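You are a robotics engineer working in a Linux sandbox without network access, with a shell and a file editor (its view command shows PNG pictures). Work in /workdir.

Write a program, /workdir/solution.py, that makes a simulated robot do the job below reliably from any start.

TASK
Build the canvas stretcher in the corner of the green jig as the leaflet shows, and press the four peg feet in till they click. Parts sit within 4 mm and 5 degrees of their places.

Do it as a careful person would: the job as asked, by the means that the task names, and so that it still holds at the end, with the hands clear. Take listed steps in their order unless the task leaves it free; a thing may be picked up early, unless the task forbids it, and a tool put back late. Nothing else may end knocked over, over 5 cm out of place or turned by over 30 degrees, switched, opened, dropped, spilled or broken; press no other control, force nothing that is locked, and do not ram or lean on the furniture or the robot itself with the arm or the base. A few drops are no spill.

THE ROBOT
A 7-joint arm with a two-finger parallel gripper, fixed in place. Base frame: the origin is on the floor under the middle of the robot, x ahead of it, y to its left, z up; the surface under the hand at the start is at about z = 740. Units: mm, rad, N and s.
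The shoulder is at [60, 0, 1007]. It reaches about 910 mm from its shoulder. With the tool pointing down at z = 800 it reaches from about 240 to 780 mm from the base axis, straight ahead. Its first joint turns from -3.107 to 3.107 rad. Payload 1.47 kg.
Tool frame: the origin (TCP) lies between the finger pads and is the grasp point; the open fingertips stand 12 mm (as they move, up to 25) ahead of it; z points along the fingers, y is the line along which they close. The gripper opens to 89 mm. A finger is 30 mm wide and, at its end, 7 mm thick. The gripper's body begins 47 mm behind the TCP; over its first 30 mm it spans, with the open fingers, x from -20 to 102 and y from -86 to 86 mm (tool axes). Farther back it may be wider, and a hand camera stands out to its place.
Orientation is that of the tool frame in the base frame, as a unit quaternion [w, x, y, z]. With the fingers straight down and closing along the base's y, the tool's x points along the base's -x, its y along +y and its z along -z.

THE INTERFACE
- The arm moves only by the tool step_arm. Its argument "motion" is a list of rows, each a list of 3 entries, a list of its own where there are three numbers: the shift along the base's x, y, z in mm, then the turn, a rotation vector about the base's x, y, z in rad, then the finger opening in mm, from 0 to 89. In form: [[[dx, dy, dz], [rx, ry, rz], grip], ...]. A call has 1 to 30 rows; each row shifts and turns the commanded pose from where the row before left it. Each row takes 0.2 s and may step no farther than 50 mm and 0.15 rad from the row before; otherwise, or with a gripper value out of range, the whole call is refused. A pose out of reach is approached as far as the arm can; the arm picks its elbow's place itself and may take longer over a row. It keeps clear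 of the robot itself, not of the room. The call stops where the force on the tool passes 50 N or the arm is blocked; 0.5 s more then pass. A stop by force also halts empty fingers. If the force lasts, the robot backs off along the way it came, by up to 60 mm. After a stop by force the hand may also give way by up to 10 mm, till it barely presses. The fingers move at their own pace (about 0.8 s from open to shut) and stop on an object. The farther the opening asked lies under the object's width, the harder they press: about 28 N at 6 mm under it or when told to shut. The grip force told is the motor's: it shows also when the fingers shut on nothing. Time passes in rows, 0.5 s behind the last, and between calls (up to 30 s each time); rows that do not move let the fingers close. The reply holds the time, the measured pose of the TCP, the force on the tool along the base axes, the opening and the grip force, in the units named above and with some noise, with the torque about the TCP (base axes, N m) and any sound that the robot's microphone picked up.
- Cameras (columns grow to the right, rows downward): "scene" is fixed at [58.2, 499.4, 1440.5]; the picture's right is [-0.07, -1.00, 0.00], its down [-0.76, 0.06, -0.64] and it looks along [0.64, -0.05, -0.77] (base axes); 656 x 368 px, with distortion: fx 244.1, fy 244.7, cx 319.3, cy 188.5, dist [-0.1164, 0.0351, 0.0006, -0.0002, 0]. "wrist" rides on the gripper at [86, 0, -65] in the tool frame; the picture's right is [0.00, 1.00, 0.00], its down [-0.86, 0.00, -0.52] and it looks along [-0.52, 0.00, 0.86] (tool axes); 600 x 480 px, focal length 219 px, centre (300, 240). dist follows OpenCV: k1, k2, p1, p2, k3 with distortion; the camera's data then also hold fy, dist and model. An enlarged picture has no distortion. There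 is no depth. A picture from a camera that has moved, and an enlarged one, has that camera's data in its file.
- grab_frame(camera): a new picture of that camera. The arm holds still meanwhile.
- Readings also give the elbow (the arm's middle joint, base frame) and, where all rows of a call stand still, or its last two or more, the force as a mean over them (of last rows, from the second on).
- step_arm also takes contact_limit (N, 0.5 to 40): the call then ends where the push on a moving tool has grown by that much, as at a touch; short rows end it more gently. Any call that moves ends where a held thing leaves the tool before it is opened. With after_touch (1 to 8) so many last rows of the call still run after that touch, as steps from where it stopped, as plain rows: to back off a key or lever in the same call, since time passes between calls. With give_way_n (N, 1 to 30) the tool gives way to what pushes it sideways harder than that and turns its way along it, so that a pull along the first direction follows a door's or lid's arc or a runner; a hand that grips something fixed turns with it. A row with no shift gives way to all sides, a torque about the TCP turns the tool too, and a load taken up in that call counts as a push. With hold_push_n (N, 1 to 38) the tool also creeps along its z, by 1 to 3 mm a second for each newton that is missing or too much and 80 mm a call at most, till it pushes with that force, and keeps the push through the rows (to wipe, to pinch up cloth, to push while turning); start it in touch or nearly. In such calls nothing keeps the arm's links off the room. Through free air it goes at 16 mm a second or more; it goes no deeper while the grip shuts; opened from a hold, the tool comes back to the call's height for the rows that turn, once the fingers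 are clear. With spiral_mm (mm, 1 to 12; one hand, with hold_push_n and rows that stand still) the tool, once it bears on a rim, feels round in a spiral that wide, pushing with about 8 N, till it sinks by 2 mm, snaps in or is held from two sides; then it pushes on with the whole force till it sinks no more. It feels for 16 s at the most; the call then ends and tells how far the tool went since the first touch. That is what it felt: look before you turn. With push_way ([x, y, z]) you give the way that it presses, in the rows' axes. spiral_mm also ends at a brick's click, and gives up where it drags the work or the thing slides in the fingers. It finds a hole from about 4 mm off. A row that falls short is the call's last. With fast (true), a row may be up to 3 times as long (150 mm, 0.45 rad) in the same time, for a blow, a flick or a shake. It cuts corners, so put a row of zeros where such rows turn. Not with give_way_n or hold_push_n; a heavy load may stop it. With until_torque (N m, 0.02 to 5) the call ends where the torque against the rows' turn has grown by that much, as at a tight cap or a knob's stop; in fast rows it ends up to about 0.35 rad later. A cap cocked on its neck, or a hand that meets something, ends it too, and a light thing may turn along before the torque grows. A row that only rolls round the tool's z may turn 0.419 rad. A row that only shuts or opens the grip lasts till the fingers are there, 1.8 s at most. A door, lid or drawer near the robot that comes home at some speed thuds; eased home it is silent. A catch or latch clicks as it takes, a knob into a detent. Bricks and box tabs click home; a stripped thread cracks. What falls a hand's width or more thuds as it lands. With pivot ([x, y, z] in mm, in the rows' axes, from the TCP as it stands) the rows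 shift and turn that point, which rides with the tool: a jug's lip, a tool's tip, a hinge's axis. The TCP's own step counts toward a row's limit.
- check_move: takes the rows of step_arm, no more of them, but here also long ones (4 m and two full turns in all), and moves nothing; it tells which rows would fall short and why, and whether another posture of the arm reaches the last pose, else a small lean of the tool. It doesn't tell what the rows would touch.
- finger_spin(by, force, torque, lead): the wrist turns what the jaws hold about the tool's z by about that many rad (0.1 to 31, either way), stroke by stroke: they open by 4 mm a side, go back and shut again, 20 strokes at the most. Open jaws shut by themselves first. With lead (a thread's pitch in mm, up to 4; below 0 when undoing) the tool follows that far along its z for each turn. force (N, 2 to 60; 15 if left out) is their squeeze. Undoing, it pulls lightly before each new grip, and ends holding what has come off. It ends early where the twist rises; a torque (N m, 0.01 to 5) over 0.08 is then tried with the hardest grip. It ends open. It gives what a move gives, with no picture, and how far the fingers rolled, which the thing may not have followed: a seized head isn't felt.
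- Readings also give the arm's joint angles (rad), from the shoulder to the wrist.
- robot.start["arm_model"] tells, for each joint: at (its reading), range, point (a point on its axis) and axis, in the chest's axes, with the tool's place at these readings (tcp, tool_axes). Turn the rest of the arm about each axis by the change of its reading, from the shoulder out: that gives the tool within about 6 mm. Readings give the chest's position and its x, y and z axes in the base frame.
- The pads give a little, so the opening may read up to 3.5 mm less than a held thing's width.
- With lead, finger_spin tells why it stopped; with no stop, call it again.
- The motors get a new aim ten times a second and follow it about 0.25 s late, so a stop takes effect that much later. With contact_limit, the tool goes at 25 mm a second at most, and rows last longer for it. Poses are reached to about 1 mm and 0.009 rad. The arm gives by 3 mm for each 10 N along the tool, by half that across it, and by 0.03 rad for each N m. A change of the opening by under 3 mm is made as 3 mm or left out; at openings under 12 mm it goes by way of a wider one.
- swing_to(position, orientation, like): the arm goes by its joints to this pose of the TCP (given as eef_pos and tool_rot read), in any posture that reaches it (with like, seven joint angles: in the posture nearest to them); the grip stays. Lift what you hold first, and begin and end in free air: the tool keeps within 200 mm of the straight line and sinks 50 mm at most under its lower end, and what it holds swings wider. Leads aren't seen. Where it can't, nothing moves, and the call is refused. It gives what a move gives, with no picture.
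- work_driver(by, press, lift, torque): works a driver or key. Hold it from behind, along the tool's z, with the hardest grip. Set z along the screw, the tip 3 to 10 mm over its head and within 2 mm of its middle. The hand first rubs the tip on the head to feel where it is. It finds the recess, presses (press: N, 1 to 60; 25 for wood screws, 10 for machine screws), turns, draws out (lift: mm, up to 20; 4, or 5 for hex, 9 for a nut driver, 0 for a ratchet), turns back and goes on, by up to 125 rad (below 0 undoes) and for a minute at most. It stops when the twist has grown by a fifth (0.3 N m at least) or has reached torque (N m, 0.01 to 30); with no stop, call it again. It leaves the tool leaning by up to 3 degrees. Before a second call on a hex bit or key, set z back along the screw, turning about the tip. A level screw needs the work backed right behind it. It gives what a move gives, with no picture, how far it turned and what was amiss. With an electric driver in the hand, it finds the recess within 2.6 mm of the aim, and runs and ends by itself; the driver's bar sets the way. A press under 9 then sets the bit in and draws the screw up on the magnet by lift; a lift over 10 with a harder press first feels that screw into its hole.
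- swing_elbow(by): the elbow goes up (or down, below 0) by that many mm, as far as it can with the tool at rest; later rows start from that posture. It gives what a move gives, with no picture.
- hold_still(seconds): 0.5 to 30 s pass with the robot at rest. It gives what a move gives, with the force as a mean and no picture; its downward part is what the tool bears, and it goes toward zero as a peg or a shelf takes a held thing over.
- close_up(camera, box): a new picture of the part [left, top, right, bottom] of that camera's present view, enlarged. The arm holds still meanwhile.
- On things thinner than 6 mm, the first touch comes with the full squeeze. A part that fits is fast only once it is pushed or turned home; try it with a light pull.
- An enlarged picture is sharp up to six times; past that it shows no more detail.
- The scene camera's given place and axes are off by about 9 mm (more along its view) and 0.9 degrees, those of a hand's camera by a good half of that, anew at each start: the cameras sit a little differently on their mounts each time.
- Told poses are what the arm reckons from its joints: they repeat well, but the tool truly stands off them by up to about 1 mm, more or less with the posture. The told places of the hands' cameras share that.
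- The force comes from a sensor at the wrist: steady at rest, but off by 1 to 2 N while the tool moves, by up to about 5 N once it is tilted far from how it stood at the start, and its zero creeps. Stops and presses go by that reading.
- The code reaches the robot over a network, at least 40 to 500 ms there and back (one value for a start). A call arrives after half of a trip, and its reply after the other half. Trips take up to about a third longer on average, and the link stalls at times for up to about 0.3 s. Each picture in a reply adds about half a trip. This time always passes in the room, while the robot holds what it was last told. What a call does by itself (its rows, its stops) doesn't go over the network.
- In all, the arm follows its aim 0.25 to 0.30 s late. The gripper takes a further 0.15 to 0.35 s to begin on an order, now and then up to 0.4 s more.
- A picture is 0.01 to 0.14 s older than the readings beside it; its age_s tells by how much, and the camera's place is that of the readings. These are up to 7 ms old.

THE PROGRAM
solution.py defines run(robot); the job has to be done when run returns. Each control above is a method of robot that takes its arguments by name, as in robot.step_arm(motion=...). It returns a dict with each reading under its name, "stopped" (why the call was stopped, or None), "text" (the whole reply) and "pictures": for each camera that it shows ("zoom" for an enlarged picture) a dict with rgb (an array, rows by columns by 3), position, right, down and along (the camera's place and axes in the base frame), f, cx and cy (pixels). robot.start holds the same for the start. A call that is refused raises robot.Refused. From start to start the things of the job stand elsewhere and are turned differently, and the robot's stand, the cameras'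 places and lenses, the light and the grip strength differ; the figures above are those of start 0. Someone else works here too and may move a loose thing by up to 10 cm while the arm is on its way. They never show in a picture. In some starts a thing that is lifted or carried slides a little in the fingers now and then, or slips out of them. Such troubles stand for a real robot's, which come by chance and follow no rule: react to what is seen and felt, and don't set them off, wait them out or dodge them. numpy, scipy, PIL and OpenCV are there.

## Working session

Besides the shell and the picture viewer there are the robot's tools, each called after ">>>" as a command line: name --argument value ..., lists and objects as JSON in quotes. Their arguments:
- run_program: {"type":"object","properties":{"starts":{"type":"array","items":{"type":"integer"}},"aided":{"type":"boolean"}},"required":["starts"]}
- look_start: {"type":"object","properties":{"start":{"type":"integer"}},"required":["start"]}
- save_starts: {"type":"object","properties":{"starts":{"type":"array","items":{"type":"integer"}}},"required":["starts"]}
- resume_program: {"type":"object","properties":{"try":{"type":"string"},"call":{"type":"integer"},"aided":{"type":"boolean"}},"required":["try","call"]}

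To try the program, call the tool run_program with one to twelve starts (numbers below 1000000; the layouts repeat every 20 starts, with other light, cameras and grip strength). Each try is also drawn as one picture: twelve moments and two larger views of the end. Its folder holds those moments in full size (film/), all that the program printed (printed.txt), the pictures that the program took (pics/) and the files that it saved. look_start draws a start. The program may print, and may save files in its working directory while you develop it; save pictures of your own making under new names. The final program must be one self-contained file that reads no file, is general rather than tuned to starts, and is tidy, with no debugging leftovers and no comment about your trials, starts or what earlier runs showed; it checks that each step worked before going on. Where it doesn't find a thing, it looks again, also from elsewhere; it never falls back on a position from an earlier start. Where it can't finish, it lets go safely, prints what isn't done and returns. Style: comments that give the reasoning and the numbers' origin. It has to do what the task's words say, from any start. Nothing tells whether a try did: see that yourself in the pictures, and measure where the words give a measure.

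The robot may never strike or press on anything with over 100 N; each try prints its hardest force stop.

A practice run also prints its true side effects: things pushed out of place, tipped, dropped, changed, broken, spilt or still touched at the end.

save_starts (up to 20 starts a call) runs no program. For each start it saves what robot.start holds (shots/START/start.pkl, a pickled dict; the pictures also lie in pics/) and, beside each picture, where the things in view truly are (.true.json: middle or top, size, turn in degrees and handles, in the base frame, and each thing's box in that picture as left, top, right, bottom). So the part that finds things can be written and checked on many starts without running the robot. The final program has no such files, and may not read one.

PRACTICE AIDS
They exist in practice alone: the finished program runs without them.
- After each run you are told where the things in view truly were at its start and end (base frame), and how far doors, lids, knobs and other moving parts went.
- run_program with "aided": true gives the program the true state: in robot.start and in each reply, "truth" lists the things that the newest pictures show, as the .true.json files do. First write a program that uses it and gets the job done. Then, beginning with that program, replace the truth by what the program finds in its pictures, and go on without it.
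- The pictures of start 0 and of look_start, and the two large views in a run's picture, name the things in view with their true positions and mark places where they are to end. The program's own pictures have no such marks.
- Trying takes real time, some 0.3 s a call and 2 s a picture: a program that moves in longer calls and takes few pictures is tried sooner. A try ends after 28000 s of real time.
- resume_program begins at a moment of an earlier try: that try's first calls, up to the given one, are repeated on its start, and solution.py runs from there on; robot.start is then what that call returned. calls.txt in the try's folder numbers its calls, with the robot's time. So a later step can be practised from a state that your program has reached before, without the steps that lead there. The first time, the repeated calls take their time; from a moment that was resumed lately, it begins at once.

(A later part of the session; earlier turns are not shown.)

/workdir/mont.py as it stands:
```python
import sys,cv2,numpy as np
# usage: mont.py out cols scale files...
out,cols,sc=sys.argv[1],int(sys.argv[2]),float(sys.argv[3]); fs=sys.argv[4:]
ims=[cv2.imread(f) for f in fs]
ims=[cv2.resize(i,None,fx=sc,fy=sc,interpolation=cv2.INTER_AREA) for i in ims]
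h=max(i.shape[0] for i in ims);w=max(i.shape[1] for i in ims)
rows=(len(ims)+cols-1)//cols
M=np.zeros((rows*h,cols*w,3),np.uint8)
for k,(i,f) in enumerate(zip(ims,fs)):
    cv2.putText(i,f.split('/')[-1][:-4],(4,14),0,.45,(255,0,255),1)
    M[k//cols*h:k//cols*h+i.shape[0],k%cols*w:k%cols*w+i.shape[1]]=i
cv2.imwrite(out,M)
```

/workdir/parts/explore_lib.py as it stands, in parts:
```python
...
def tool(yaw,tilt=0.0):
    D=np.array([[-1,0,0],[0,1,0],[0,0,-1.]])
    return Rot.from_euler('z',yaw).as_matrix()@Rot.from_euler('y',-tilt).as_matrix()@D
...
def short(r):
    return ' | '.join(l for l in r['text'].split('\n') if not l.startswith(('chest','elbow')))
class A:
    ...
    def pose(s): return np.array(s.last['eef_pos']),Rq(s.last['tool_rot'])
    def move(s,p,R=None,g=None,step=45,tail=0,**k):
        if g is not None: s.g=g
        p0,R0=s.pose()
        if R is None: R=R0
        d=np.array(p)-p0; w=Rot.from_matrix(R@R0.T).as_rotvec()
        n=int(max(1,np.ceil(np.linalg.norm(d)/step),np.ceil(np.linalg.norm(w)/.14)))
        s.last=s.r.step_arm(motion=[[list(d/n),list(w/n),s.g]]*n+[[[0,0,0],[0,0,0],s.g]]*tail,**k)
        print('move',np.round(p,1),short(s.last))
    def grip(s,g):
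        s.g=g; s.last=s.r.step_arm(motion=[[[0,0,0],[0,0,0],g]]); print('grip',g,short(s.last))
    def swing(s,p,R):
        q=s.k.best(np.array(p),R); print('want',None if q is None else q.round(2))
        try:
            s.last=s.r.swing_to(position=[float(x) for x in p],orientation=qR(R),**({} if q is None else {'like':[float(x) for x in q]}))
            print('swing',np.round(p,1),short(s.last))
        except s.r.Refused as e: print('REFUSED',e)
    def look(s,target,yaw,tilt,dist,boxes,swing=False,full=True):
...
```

View /workdir/tmp/a.png

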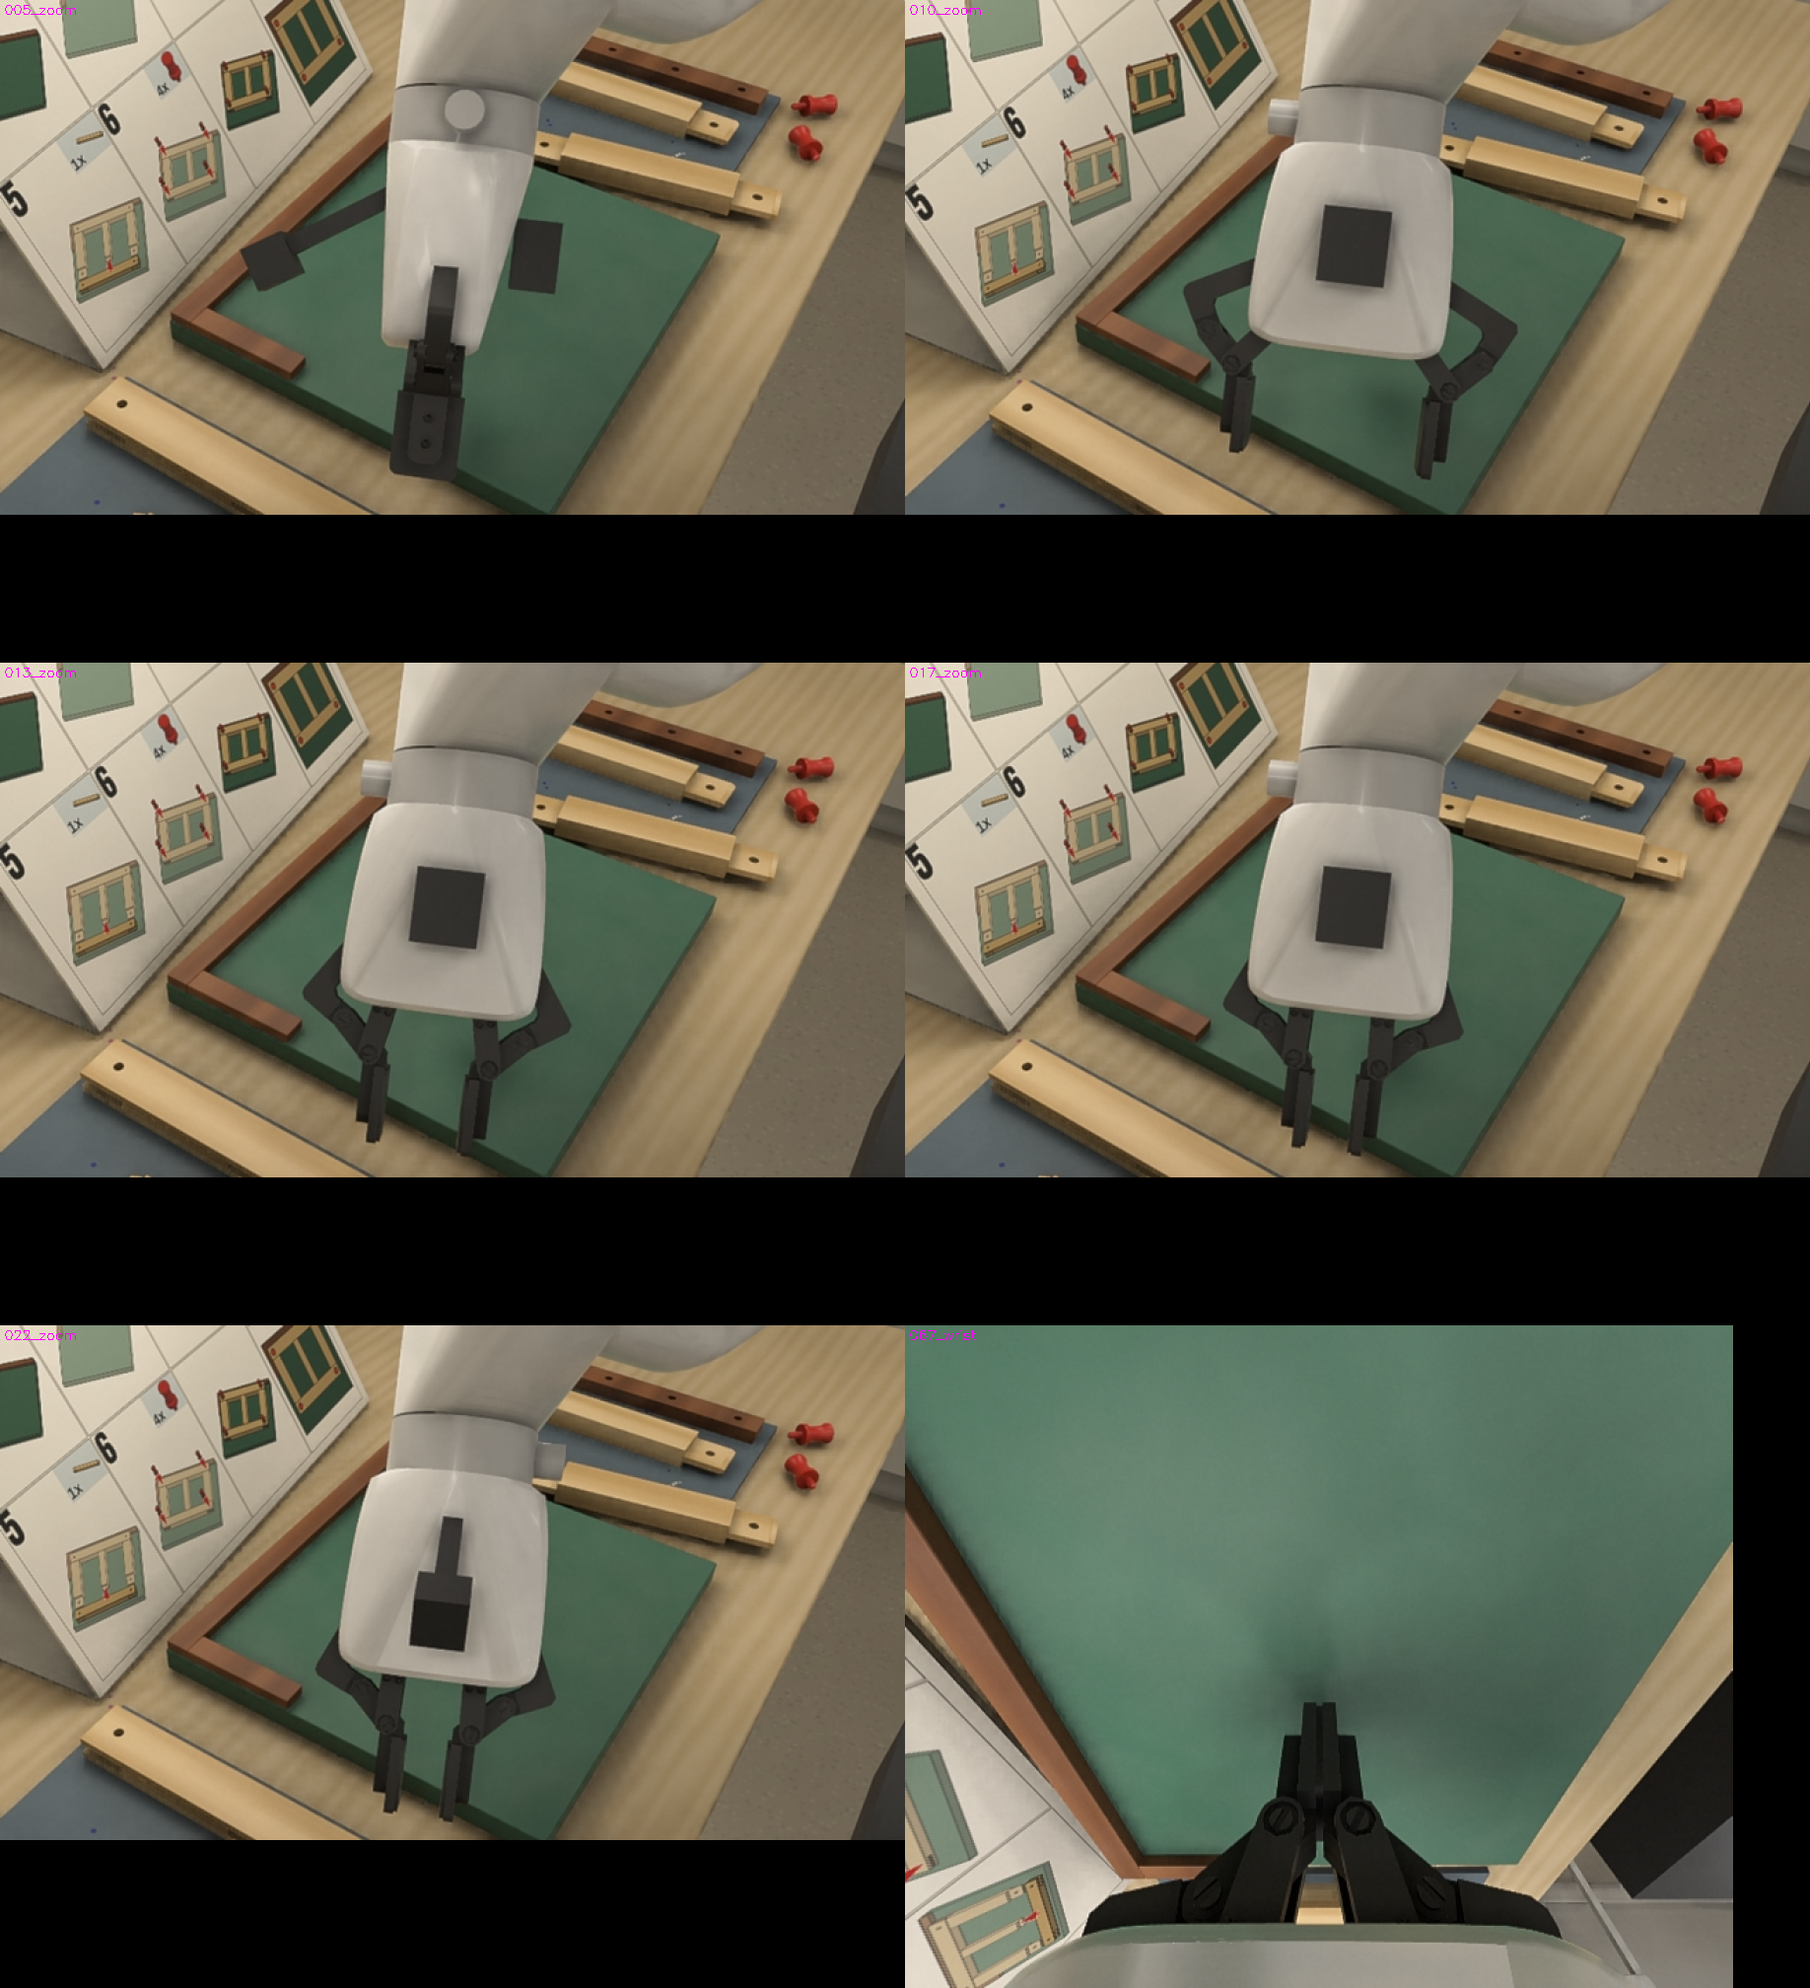

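```bash
cd /workdir; cat > dev.py <<'E'
import json,cv2,numpy as np
def load(path):
    d=json.load(open(path[:-4]+'.json')); d={k:(np.array(v) if isinstance(v,list) else v) for k,v in d.items()}
    d['rgb']=cv2.imread(path)[:,:,::-1].copy(); return d
def proj(c,P):
    q=np.asarray(P)-c['position']; z=q@c['along']
    return np.stack([c['cx']+c['f']*(q@c['right'])/z,c['cy']+c['f']*(q@c['down'])/z],-1)
def rect(c,o,a,b,ra,rb,s,grid=10):
    A,B=np.meshgrid(np.arange(ra[0],ra[1],1/s),np.arange(rb[0],rb[1],1/s))
    uv=proj(c,np.array(o)+A[...,None]*a+B[...,None]*b).astype(np.float32)-.5
    im=cv2.remap(c['rgb'][:,:,::-1],uv[...,0],uv[...,1],cv2.INTER_CUBIC)
    o2=im.copy()
    if grid:
      for x in range(int(np.ceil(ra[0]/grid))*grid,int(ra[1]),grid):
        X=int(round((x-ra[0])*s)); cv2.line(o2,(X,0),(X,9999),(255,255,0),1)
        if x%(2*grid)==0: cv2.putText(im,str(x),(X,10),0,.35,(255,0,255),1);cv2.putText(o2,str(x),(X,10),0,.35,(255,0,255),1)
      for y in range(int(np.ceil(rb[0]/grid))*grid,int(rb[1]),grid):
        Y=int(round((y-rb[0])*s)); cv2.line(o2,(0,Y),(9999,Y),(255,255,0),1)
        if y%(2*grid)==0: cv2.putText(im,str(y),(0,Y),0,.35,(255,0,255),1);cv2.putText(o2,str(y),(0,Y),0,.35,(255,0,255),1)
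    return cv2.addWeighted(im,.75,o2,.25,0)
E
python3 -c "
from dev import *
D='runs/006_start14/pics/'
c=load(D+'005_zoom.png'); T=np.array([400,100,900.]);los=T-c['position'];los/=np.linalg.norm(los)
z=np.array([0,0,-1.]); z-=los*(z@los); z/=np.linalg.norm(z); x=np.cross(los,z)
o=T+z*90
ims=[rect(load(D+f+'_zoom.png'),o,x,z,(-130,130),(-220,50),3.3) for f in ('005','017')]
cv2.imwrite('tmp/a.png',np.clip(np.hstack(ims)*1.5,0,255).astype(np.uint8))
"
```

```text
(no output)
```

View /workdir/tmp/a.png

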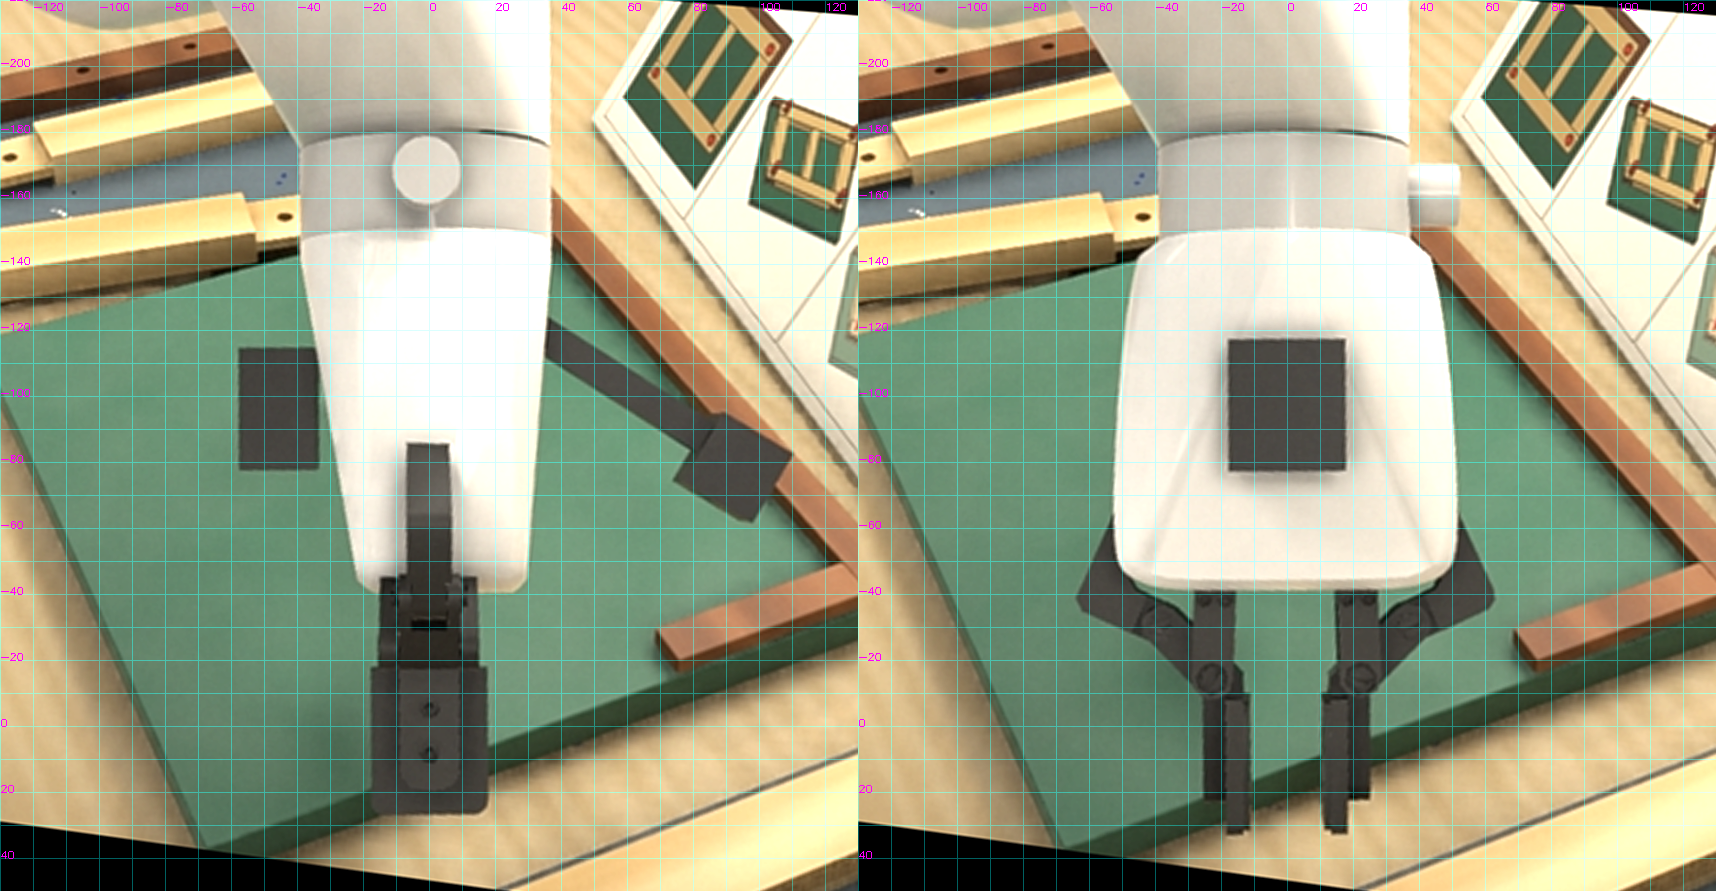

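```bash
cd /workdir
cat > tmp/m1.py <<'E'
import sys; sys.path.insert(0,'.')
from dev import *
from scipy.optimize import least_squares
from scipy.spatial.transform import Rotation as Rot
from scipy.ndimage import map_coordinates
D='runs/005_start14/pics/'
def fix(c,x):
    M=np.array([c['right'],c['down'],c['along']]); d=dict(c)
    d['position']=c['position']+M.T@x[:3]; M2=Rot.from_rotvec(x[3:6]).as_matrix()@M
    d['right'],d['down'],d['along']=M2; return d
# hand-picked points (picture, pixel, name)
names={'A':(-150,-140,760),'B':(150,-140,760),'C':(-150,140,768),'D':(150,140,768)}
obs=[('044_wrist',(174,127),'C'),('044_wrist',(427,123),'D'),('044_wrist',(412,344),'B'),
('040_wrist',(186,119),'A'),('040_wrist',(419,115),'C'),('040_wrist',(196,351),'B'),('037_wrist',(31,189),'A'),('037_wrist',(344,186),'C'),
('032_wrist',(261,293),'C'),('032_wrist',(544,289),'A'),('038_zoom',(435,79),'C'),('033_zoom',(180,402),'C'),('004_wrist',(482,179),'A')]
W=lambda p,x:np.array([455+x[6]+p[1],-40+x[7]-p[0],p[2]])
cs={n:load(D+n+'.png') for n,_,_ in obs}
def res(x): return np.concatenate([(proj(fix(cs[n],x),W(names[k],x))-uv)*219/cs[n]['f'] for n,uv,k in obs])
r=least_squares(res,np.zeros(8),loss='soft_l1'); print(r.x.round(4),r.fun.round(1)); x=r.x
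u=np.array([0,-1,0.]);v=np.array([1,0,0.]);z=np.array([0,0,1.]);o=np.array([455+x[6],-40+x[7],0])
ims=[rect(fix(load(D+'038_zoom.png'),x),o+768*z,u,v,(-160,-100),(30,150),7,5),
rect(fix(load(D+'013_zoom.png'),x),o+764*z,u,v,(-250,-200),(20,140),7,5),
rect(fix(load(D+'014_zoom.png'),x),o+764*z,u,v,(-315,-265),(-10,110),7,5),
rect(fix(load(D+'014_zoom.png'),x),o+758*z,u,v,(-315,-265),(-10,110),7,5)]
cv2.imwrite('tmp/a.png',np.hstack(ims))
ims=[rect(fix(load(D+'007_zoom.png'),x),o+u*(-209),v,-z,(-135,-65),(-770,-740),12,2),rect(fix(load(D+'020_zoom.png'),x),o+u*(-371),v,-z,(-35,35),(-770,-740),12,2)]
cv2.imwrite('tmp/b.png',np.clip(np.vstack(ims)*1.8,0,255).astype(np.uint8))
E
python3 tmp/m1.py
```

```text
[ 1.2078e+00 -1.1425e+00 -6.7465e+00  1.1000e-03  8.7000e-03 -4.5000e-03
 -1.0403e+00 -1.4657e+00] [-0.1 -0.2  0.8  0.3  1.4  0.2 -1.1  0.7  0.4  0.4  2.  -0.  -0.2 -0.4
  0.2 -0.3 -0.6  0.4 -0.3 -0.2 -1.  -0.6  0.5 -0.7 -0.2  0.7]
```

View /workdir/tmp/a.png

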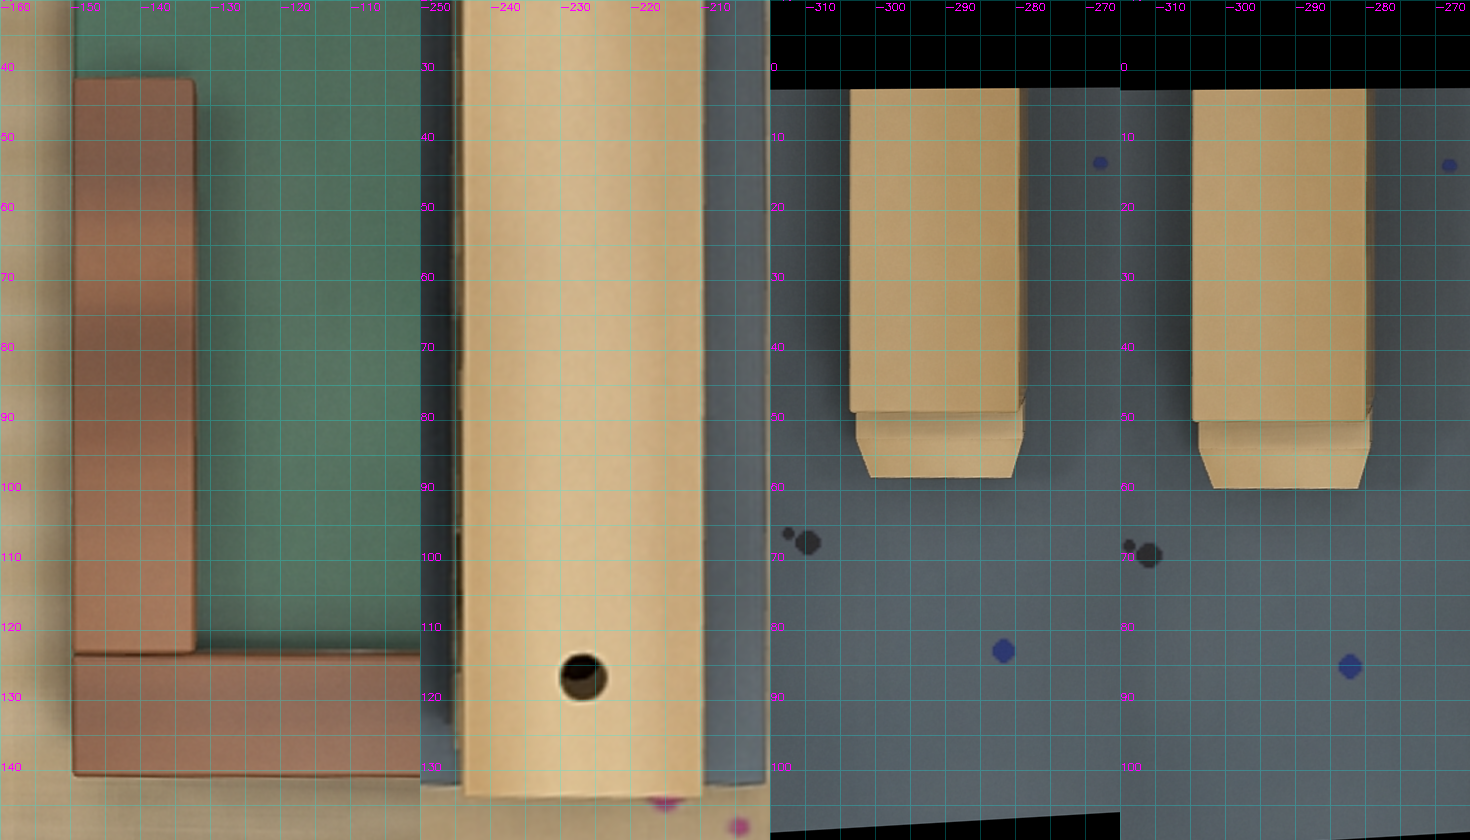

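View /workdir/tmp/b.png

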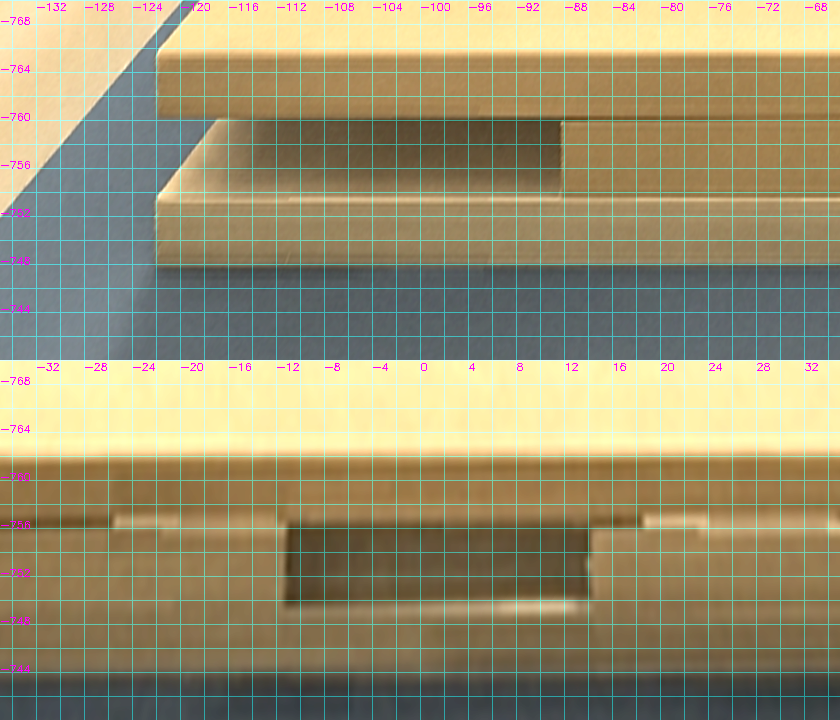

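```bash
cd /workdir
python3 - <<'E'
import re
s=open('parts/explore_lib.py').read()
s=s.replace("if not l.startswith(('chest','elbow'))","if not l.startswith(('chest','elbow','joint','tool_rot','time'))")
open('parts/explore_lib.py','w').write(s)
E
cat parts/explore_lib.py > solution.py; cat >> solution.py <<'E'
def run(robot):
    a=A(robot)
    J=np.array([455,-40,0.]); u=np.array([0,-1,0]); v=np.array([1,0,0])
    P=lambda x,y,z: J+u*x+v*y+np.array([0,0,z])
    r=np.radians
    def pick(x,y,yaw,w,z=746+28):
        a.swing([x,y,860],tool(r(yaw))); a.grip(w+12); a.move([x,y,z+20],tool(r(yaw)));a.move([x,y,z],step=4,contact_limit=5); a.grip(0); a.move([x,y,850])
    def put(x,y,yaw,w):
        p,R=a.pose()
        a.move(P(x,y,850),tool(r(yaw)),tail=1); a.move(P(x,y,795),tool(r(yaw)),tail=1); a.move(P(x,y,783),step=1.5,contact_limit=3)
    def up(w):
        a.grip(w+8); a.move(a.pose()[0]+[0,0,60])
    def push(d,f,step=2):
        a.move(a.pose()[0]+d[0]*u+d[1]*v,step=step,contact_limit=f)
    pick(459,186,180,34); put(0,88,270,34); a.grip(42)
    a.move(P(0,88,794.5),tool(r(270))); a.grip(0); push((0,24),8); push((-12,0),8); push((0,3),8); up(34)
    pick(452,-330,180,34); put(-113,-35,180,34); push((-6,0),4); robot.grab_frame(camera='wrist'); push((0,30),25); push((0,30),25); robot.grab_frame(camera='wrist'); up(34)
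    pick(390,-238,190,34); put(105.5,-20,180,34); push((0,25),25); push((0,25),25); robot.grab_frame(camera='wrist'); up(34)
    pick(435,250,180,24); put(-6,0,180,24); push((0,30),25); robot.grab_frame(camera='wrist'); up(24)
    a.look(P(0,0,770),r(180),r(-25),260,[[150,120,450,360]])
    pick(455,314,180,34); put(-5.2,-105,90,34); robot.grab_frame(camera='wrist'); push((0,25),25); push((0,25),25); robot.grab_frame(camera='wrist'); up(34)
    a.look(P(0,0,770),r(180),r(-25),260,[[150,120,450,360]])
E
```

```text
(no output)
```

>>> run_program --starts '[14]'

```text
start 14: the program ran to its end; ended at 151 s after 81 calls; force stops 1, the hardest at 50 N; side effects: none; picture: runs/007_start14/film.png
truly, at the start (base frame, mm): long bar middle [455.0, 314.0, 755.0], turned -180.0 degrees; long bar middle [459.0, 186.0, 755.0], turned -180.0 degrees; cross brace middle [435.0, 250.0, 755.0], turned -180.0 degrees; short bar middle [390.0, -238.0, 755.0], turned -170.0 degrees; short bar middle [452.0, -330.0, 755.0], turned -180.0 degrees; peg foot middle [309.0, -420.0, 749.0], turned -139.0 degrees; peg foot middle [295.0, -356.0, 749.0], turned -51.0 degrees; peg foot middle [626.0, -337.0, 749.0], turned 154.0 degrees; peg foot middle [602.0, -453.0, 749.0], turned 134.0 degrees; corner jig middle [455.0, -40.0, 754.0], turned -90.0 degrees; stretcher leaflet middle [731.0, -39.0, 873.0], turned -84.0 degrees; long bar board middle [455.0, 250.0, 743.0], turned -90.0 degrees
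truly, at the end (base frame, mm): long bar middle [397.0, -35.0, 769.0], turned 90.0 degrees; long bar middle [594.0, -27.0, 769.0], turned -88.0 degrees; cross brace middle [498.0, -34.0, 769.0], turned -179.0 degrees; short bar middle [513.0, -145.0, 769.0], turned -180.0 degrees; short bar middle [439.0, 162.0, 763.0], turned 165.0 degrees; peg foot middle [309.0, -420.0, 749.0], turned -139.0 degrees; peg foot middle [295.0, -356.0, 749.0], turned -51.0 degrees; peg foot middle [626.0, -337.0, 749.0], turned 154.0 degrees; corner jig middle [490.0, -35.0, 754.0], turned -88.0 degrees; stretcher leaflet middle [736.0, -39.0, 873.0], turned -85.0 degrees; long bar board middle [455.0, 250.0, 743.0], turned -90.0 degrees; short bar board middle [455.0, -330.0, 749.0], turned -90.0 degrees
 | wrist_force: [0.3, 0.4, 0.1] | wrist_torque: [-0.05, 0.03, 0.02] | width: 45.9 | grip_force: 0.1 | stops so far: 1, the hardest at 50 N
move [455 314 774] eef_pos: [454.7, 313.7, 773.7] | wrist_force: [0.2, 0.4, -0.2] | wrist_torque: [-0.05, 0.04, 0.01] | width: 45.9 | grip_force: 0.0 | stops so far: 1, the hardest at 50 N
grip 0 eef_pos: [454.6, 313.6, 773.9] | wrist_force: [0.2, 0.5, -0.1] | mean force: [0.11, 0.24, 0.13] | wrist_torque: [-0.04, -0.05, 0.03] | width: 34.0 | grip_force: 27.9 | stops so far: 1, the hardest at 50 N
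move [455 314 850] eef_pos: [455.4, 314.1, 849.7] | wrist_force: [0.2, 0.3, -0.7] | wrist_torque: [-0.04, 0.03, 0.02] | width: 34.0 | grip_force: 28.3 | stops so far: 1, the hardest at 50 N
move [350.  -34.8 850. ] eef_pos: [349.1, -35.1, 849.3] | wrist_force: [0.3, 0.3, -0.6] | wrist_torque: [-0.04, 0.04, 0.02] | width: 34.0 | grip_force: 27.7 | stops so far: 1, the hardest at 50 N
move [350.  -34.8 795. ] eef_pos: [350.1, -35.2, 795.3] | wrist_force: [0.5, 0.4, -0.6] | wrist_torque: [-0.05, 0.07, 0.02] | width: 34.0 | grip_force: 28.5 | stops so far: 1, the hardest at 50 N
move [350.  -34.8 783. ] eef_pos: [350.3, -35.2, 788.0] | wrist_force: [0.1, 0.6, -0.6] | wrist_torque: [-0.07, 0.01, 0.01] | width: 34.0 | grip_force: 27.7 | stops so far: 1, the hardest at 50 N | stopped in row 8: the force on the tool changed by as much as was asked; the commanded pose now lies on the row's line, as far along as the tool got
move [375.3 -35.2 788. ] eef_pos: [375.2, -34.3, 787.8] | wrist_force: [-0.1, -0.2, 0.7] | wrist_torque: [0.14, 0.03, 0.06] | width: 34.0 | grip_force: 27.9 | stops so far: 1, the hardest at 50 N
move [400.2 -34.3 787.8] eef_pos: [396.8, -34.5, 788.9] | wrist_force: [-9.4, 0.3, 7.1] | wrist_torque: [-0.07, -0.04, -0.03] | width: 34.0 | grip_force: 28.1 | stops so far: 1, the hardest at 50 N
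grip 42 eef_pos: [396.5, -34.4, 788.6] | wrist_force: [-2.2, 0.5, -0.2] | mean force: [-1.76, 0.42, 0.15] | wrist_torque: [-0.05, 0.06, 0.03] | width: 41.6 | grip_force: 0.0 | stops so far: 1, the hardest at 50 N
move [396.5 -34.4 848.6] eef_pos: [399.6, -34.6, 848.6] | wrist_force: [0.1, 0.5, 0.0] | wrist_torque: [-0.07, 0.02, 0.01] | width: 41.6 | grip_force: 0.2 | stops so far: 1, the hardest at 50 N
move [432.3 -40.  933.3] eef_pos: [432.3, -39.6, 933.0] | wrist_force: [0.1, 0.4, -0.1] | mean force: [0.02, 0.48, -0.01] | wrist_torque: [-0.05, 0.03, -0.02] | width: 41.6 | grip_force: 0.1 | stops so far: 1, the hardest at 50 N
```

```bash
cd /workdir; D=$(ls -d runs/* | tail -1); cat $D/printed.txt | sed 's/| wrist_torque[^|]*//; s/the force on the tool changed.*/TOUCH/; s/wrist_force/F/; s/eef_pos//; s/| mean force[^|]*//' | grep -E 'TOUCH|grip 0|sound|stopped|reach'| cut -c1-200; python3 mont.py tmp/a.png 3 1 $(ls $D/pics/*.png | sed -n '3,14p')
```

```text
grip 0 : [457.9, 185.9, 773.8] | F: [0.3, 0.0, 0.1] | width: 34.0 | grip_force: 28.0
move [543. -40. 783.] : [543.5, -39.3, 787.8] | F: [-0.3, 0.3, 1.3] | width: 34.0 | grip_force: 28.6 | stopped in row 8: TOUCH
grip 0 : [542.6, -40.3, 794.7] | F: [-0.4, 0.1, 0.6] | width: 34.0 | grip_force: 27.8
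move [566.6 -40.3 794.7] : [561.2, -40.3, 794.5] | F: [-0.6, 0.4, 1.1] | width: 34.0 | grip_force: 27.5 | stopped in row 12: TOUCH
grip 0 : [452.2, -330.3, 774.3] | F: [-0.2, 0.7, 0.8] | width: 34.0 | grip_force: 27.7
move [420.  73. 850.] : [420.9, 72.5, 851.1] | F: [0.3, 0.0, -0.2] | width: 0.0 | grip_force: 20.8 | stopped in row 10: the held thing left the tool; the commanded pose is now the measured one
move [420.  73. 795.] : [420.2, 72.2, 802.5] | F: [-0.4, -0.2, 0.1] | width: 0.0 | grip_force: 22.7 | stops so far: 1, the hardest at 50 N | stopped in row 3: the force on the tool passed its limit at
move [420.  73. 783.] : [420.5, 73.7, 784.6] | F: [-0.3, 0.3, 0.7] | width: 0.0 | grip_force: 22.7 | stops so far: 1, the hardest at 50 N | stopped in row 14: TOUCH
grip 0 : [390.3, -238.2, 774.7] | F: [0.3, 0.3, -0.1] | width: 34.0 | grip_force: 27.7 | stops so far: 1, the hardest at 50 N
move [ 435.  -145.5  783. ] : [435.4, -145.8, 788.5] | F: [0.1, 0.3, -0.6] | width: 34.0 | grip_force: 27.9 | stops so far: 1, the hardest at 50 N | stopped in row 6: TOUCH
grip 0 : [434.8, 249.7, 773.4] | F: [0.1, 0.2, 0.0] | width: 24.0 | grip_force: 28.1 | stops so far: 1, the hardest at 50 N
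move [455. -34. 783.] : [455.6, -33.5, 787.4] | F: [0.1, 0.2, 0.1] | width: 24.0 | grip_force: 28.2 | stops so far: 1, the hardest at 50 N | stopped in row 8: TOUCH
grip 0 : [454.6, 313.6, 773.9] | F: [0.2, 0.5, -0.1] | width: 34.0 | grip_force: 27.9 | stops so far: 1, the hardest at 50 N
move [350.  -34.8 783. ] : [350.3, -35.2, 788.0] | F: [0.1, 0.6, -0.6] | width: 34.0 | grip_force: 27.7 | stops so far: 1, the hardest at 50 N | stopped in row 8: TOUCH
```

View /workdir/tmp/a.png

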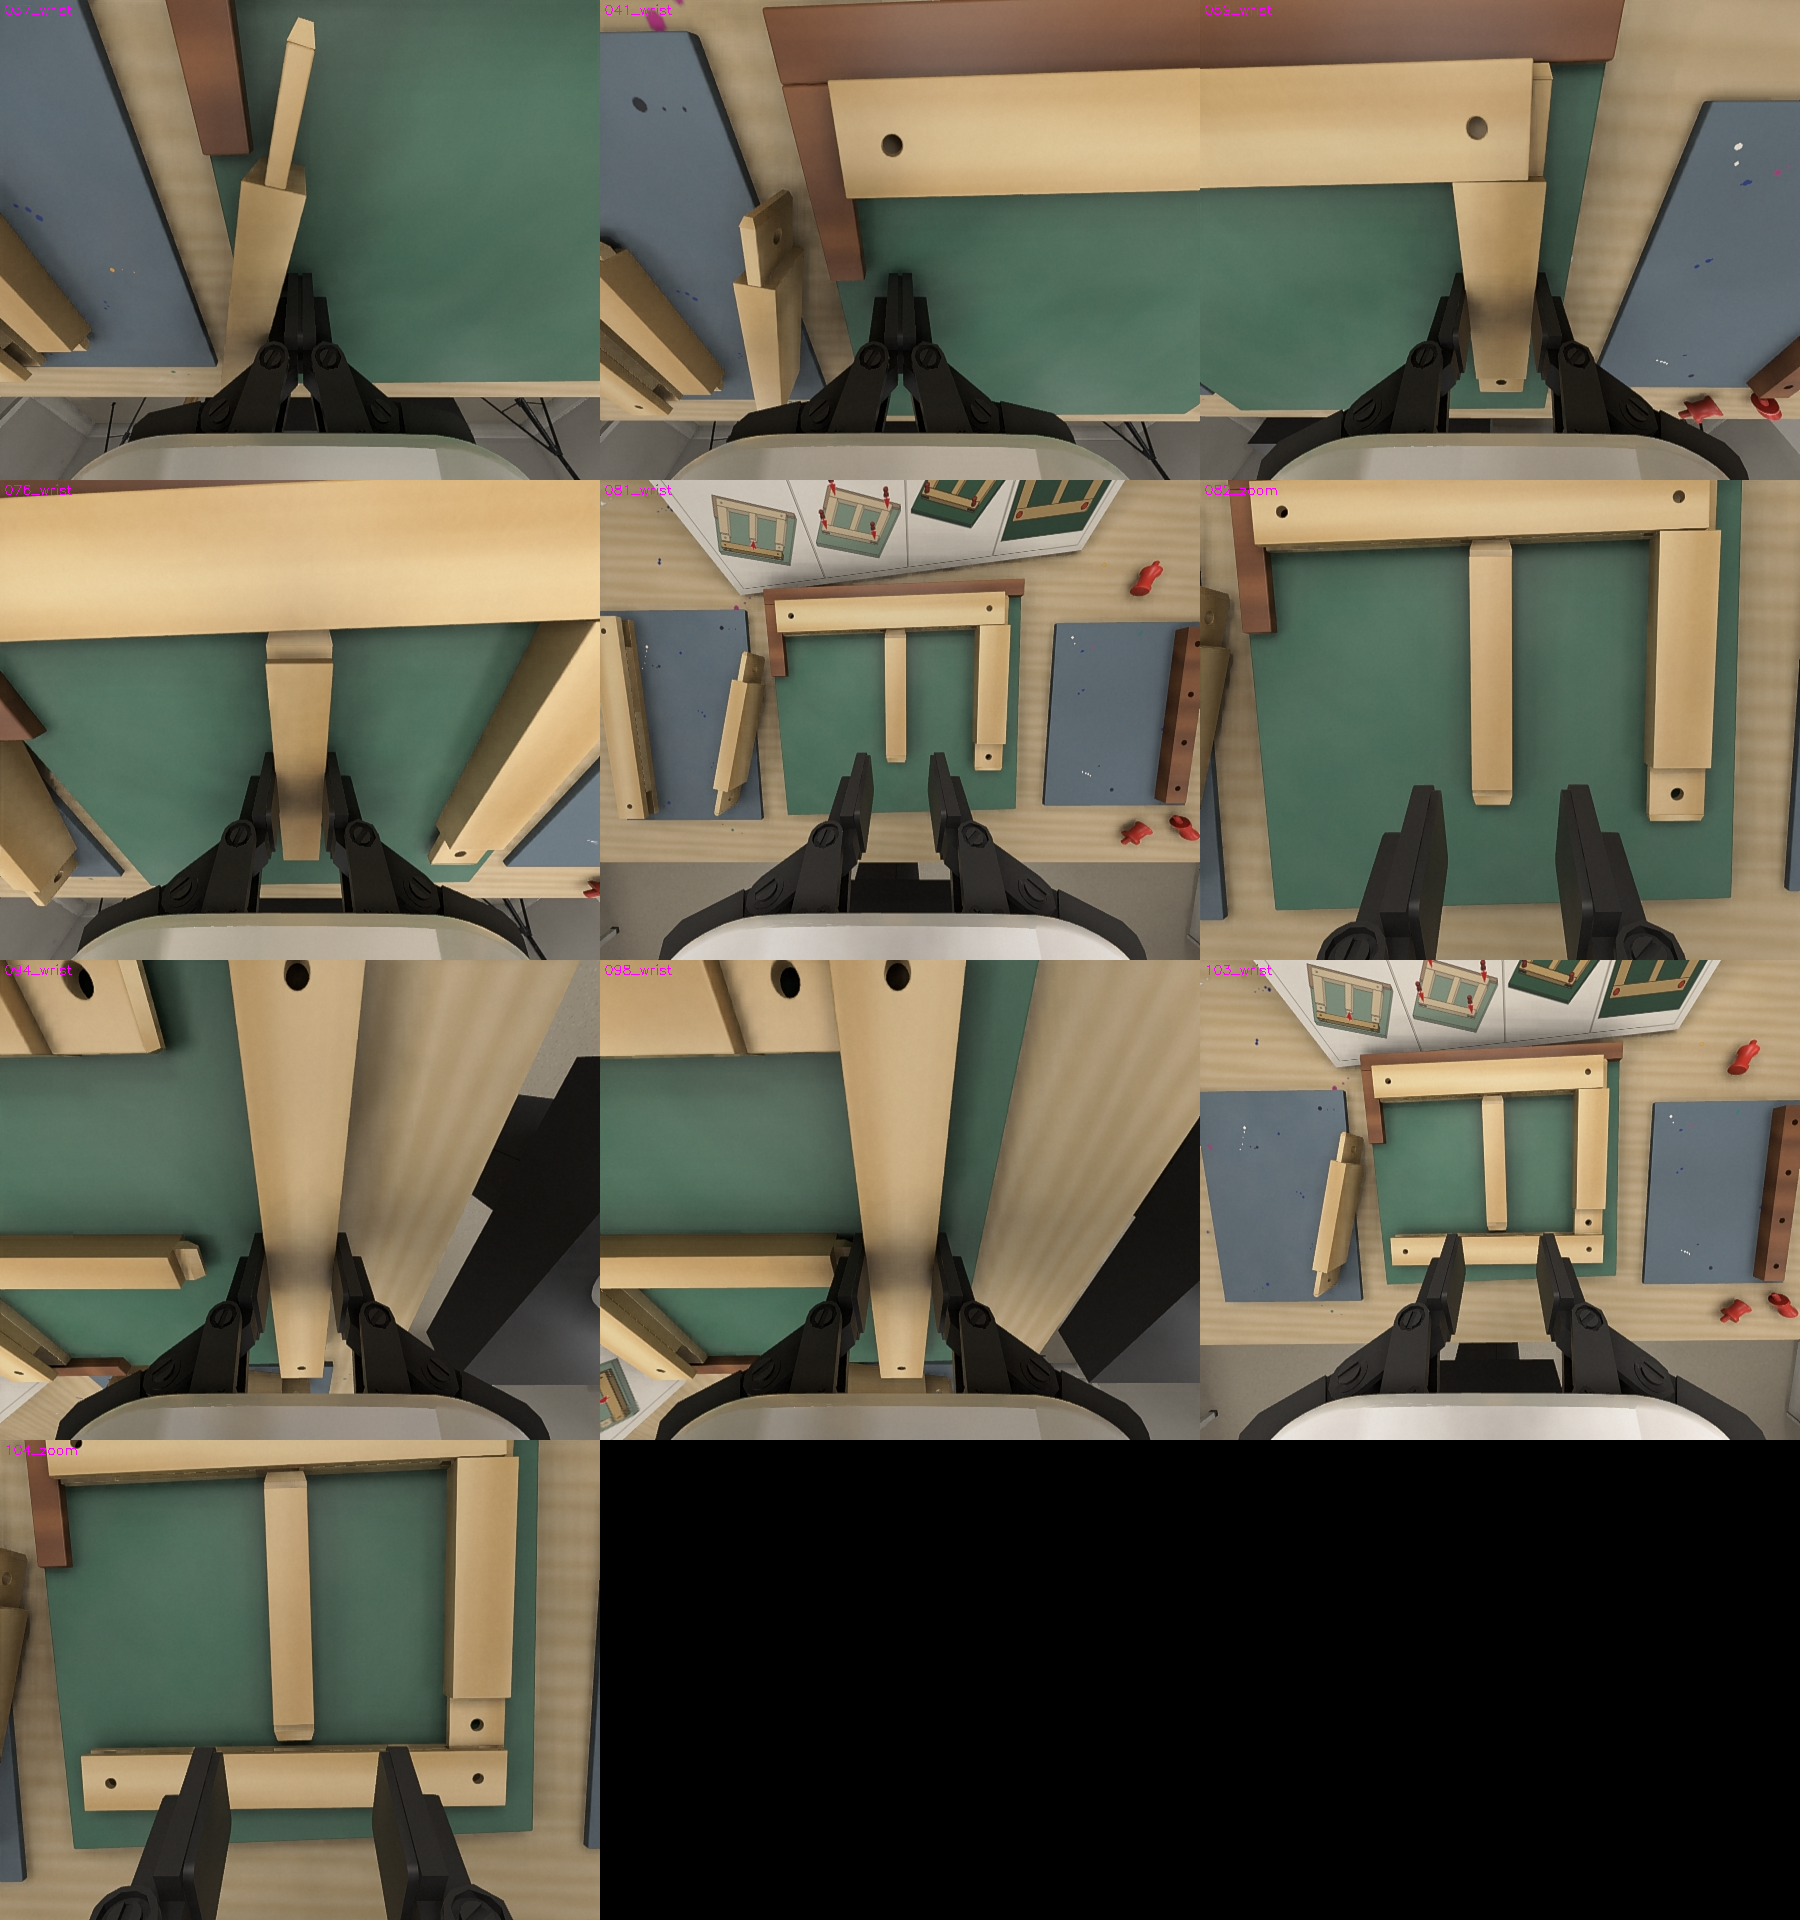

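```bash
cd /workdir; D=$(ls -d runs/* | tail -1); cat $D/printed.txt | sed 's/| wrist_torque[^|]*//; s/the force on the tool changed.*/TOUCH/; s/wrist_force/F/; s/eef_pos//; s/| mean force[^|]*//; s/| stops so far[^|]*//; s/| width.*force: [0-9.]*//' | sed -n '10,15p;19,33p;44,48p;58,61p'| cut -c1-330
```

```text
move [543. -40. 783.] : [543.5, -39.3, 787.8] | F: [-0.3, 0.3, 1.3]  | stopped in row 8: TOUCH
grip 42 : [543.5, -39.4, 787.8] | F: [0.1, 0.2, 0.1] 
move [543.  -40.  794.5] : [542.3, -40.2, 794.4] | F: [0.2, 0.0, -0.3] 
grip 0 : [542.6, -40.3, 794.7] | F: [-0.4, 0.1, 0.6] 
move [566.6 -40.3 794.7] : [561.2, -40.3, 794.5] | F: [-0.6, 0.4, 1.1]  | stopped in row 12: TOUCH
move [561.2 -28.3 794.5] : [560.5, -30.7, 794.3] | F: [-1.0, -4.3, 1.3] 
want [-0.7   0.27  0.    2.03 -0.    0.85 -0.7 ]
swing [ 452 -330  860] : [451.6, -329.8, 860.3] | F: [0.2, 0.1, 0.2] 
grip 46 : [451.8, -329.6, 860.3] | F: [0.3, 0.1, 0.1] 
move [ 452 -330  794] : [452.7, -330.6, 793.7] | F: [0.3, 0.1, 0.0] 
move [ 452 -330  774] : [452.1, -330.2, 773.9] | F: [0.2, 0.3, 0.0] 
grip 0 : [452.2, -330.3, 774.3] | F: [-0.2, 0.7, 0.8] 
move [ 452 -330  850] : [451.0, -328.7, 849.4] | F: [0.1, 0.1, -1.3] 
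move [420.  73. 850.] : [420.9, 72.5, 851.1] | F: [0.3, 0.0, -0.2]  | stopped in row 10: the held thing left the tool; the commanded pose is now the measured one
move [420.  73. 795.] : [420.2, 72.2, 802.5] | F: [-0.4, -0.2, 0.1]  | stopped in row 3: the force on the tool passed its limit at 50 N (the readings are from after the stop); the commanded pose is now the measured one
move [420.  73. 783.] : [420.5, 73.7, 784.6] | F: [-0.3, 0.3, 0.7]  | stopped in row 14: TOUCH
move [420.5  79.7 784.6] : [420.4, 80.4, 784.7] | F: [0.3, 0.2, -0.1]  
move [450.4  80.4 784.7] : [450.5, 80.0, 784.9] | F: [0.2, 0.3, -0.3]  
move [480.5  80.  784.9] : [480.6, 79.8, 784.6] | F: [-0.1, 0.4, 0.0]  
grip 42 : [480.5, 80.2, 784.9] | F: [0.2, 0.1, 0.0]  
move [480.5  80.2 844.9] : [480.2, 80.2, 845.0] | F: [0.3, 0.0, 0.2]  
move [ 460.4 -145.8  788.5] : [459.6, -145.4, 788.7] | F: [0.3, 0.2, 0.5]  
move [ 484.6 -145.4  788.7] : [482.5, -145.3, 788.6] | F: [-4.9, 0.4, 1.8]  
grip 42 : [483.0, -145.1, 788.8] | F: [0.1, 0.2, 0.1]  
move [ 483.  -145.1  848.8] : [484.2, -145.5, 848.5] | F: [0.3, 0.1, -0.1]  
want [ 0.59  0.09  0.    2.27 -0.    0.78  0.59]
move [485.6 -33.5 787.4] : [482.8, -33.7, 787.3] | F: [-6.4, 0.7, 3.8]  
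grip 32 : [483.1, -33.7, 787.2] | F: [0.2, 0.5, -0.1]  
move [483.1 -33.7 847.2] : [484.9, -33.7, 847.5] | F: [0.1, 0.4, 0.0]  
move [432.3 -40.  933.3] : [432.6, -40.2, 933.0] | F: [0.0, 0.5, 0.0]  
```

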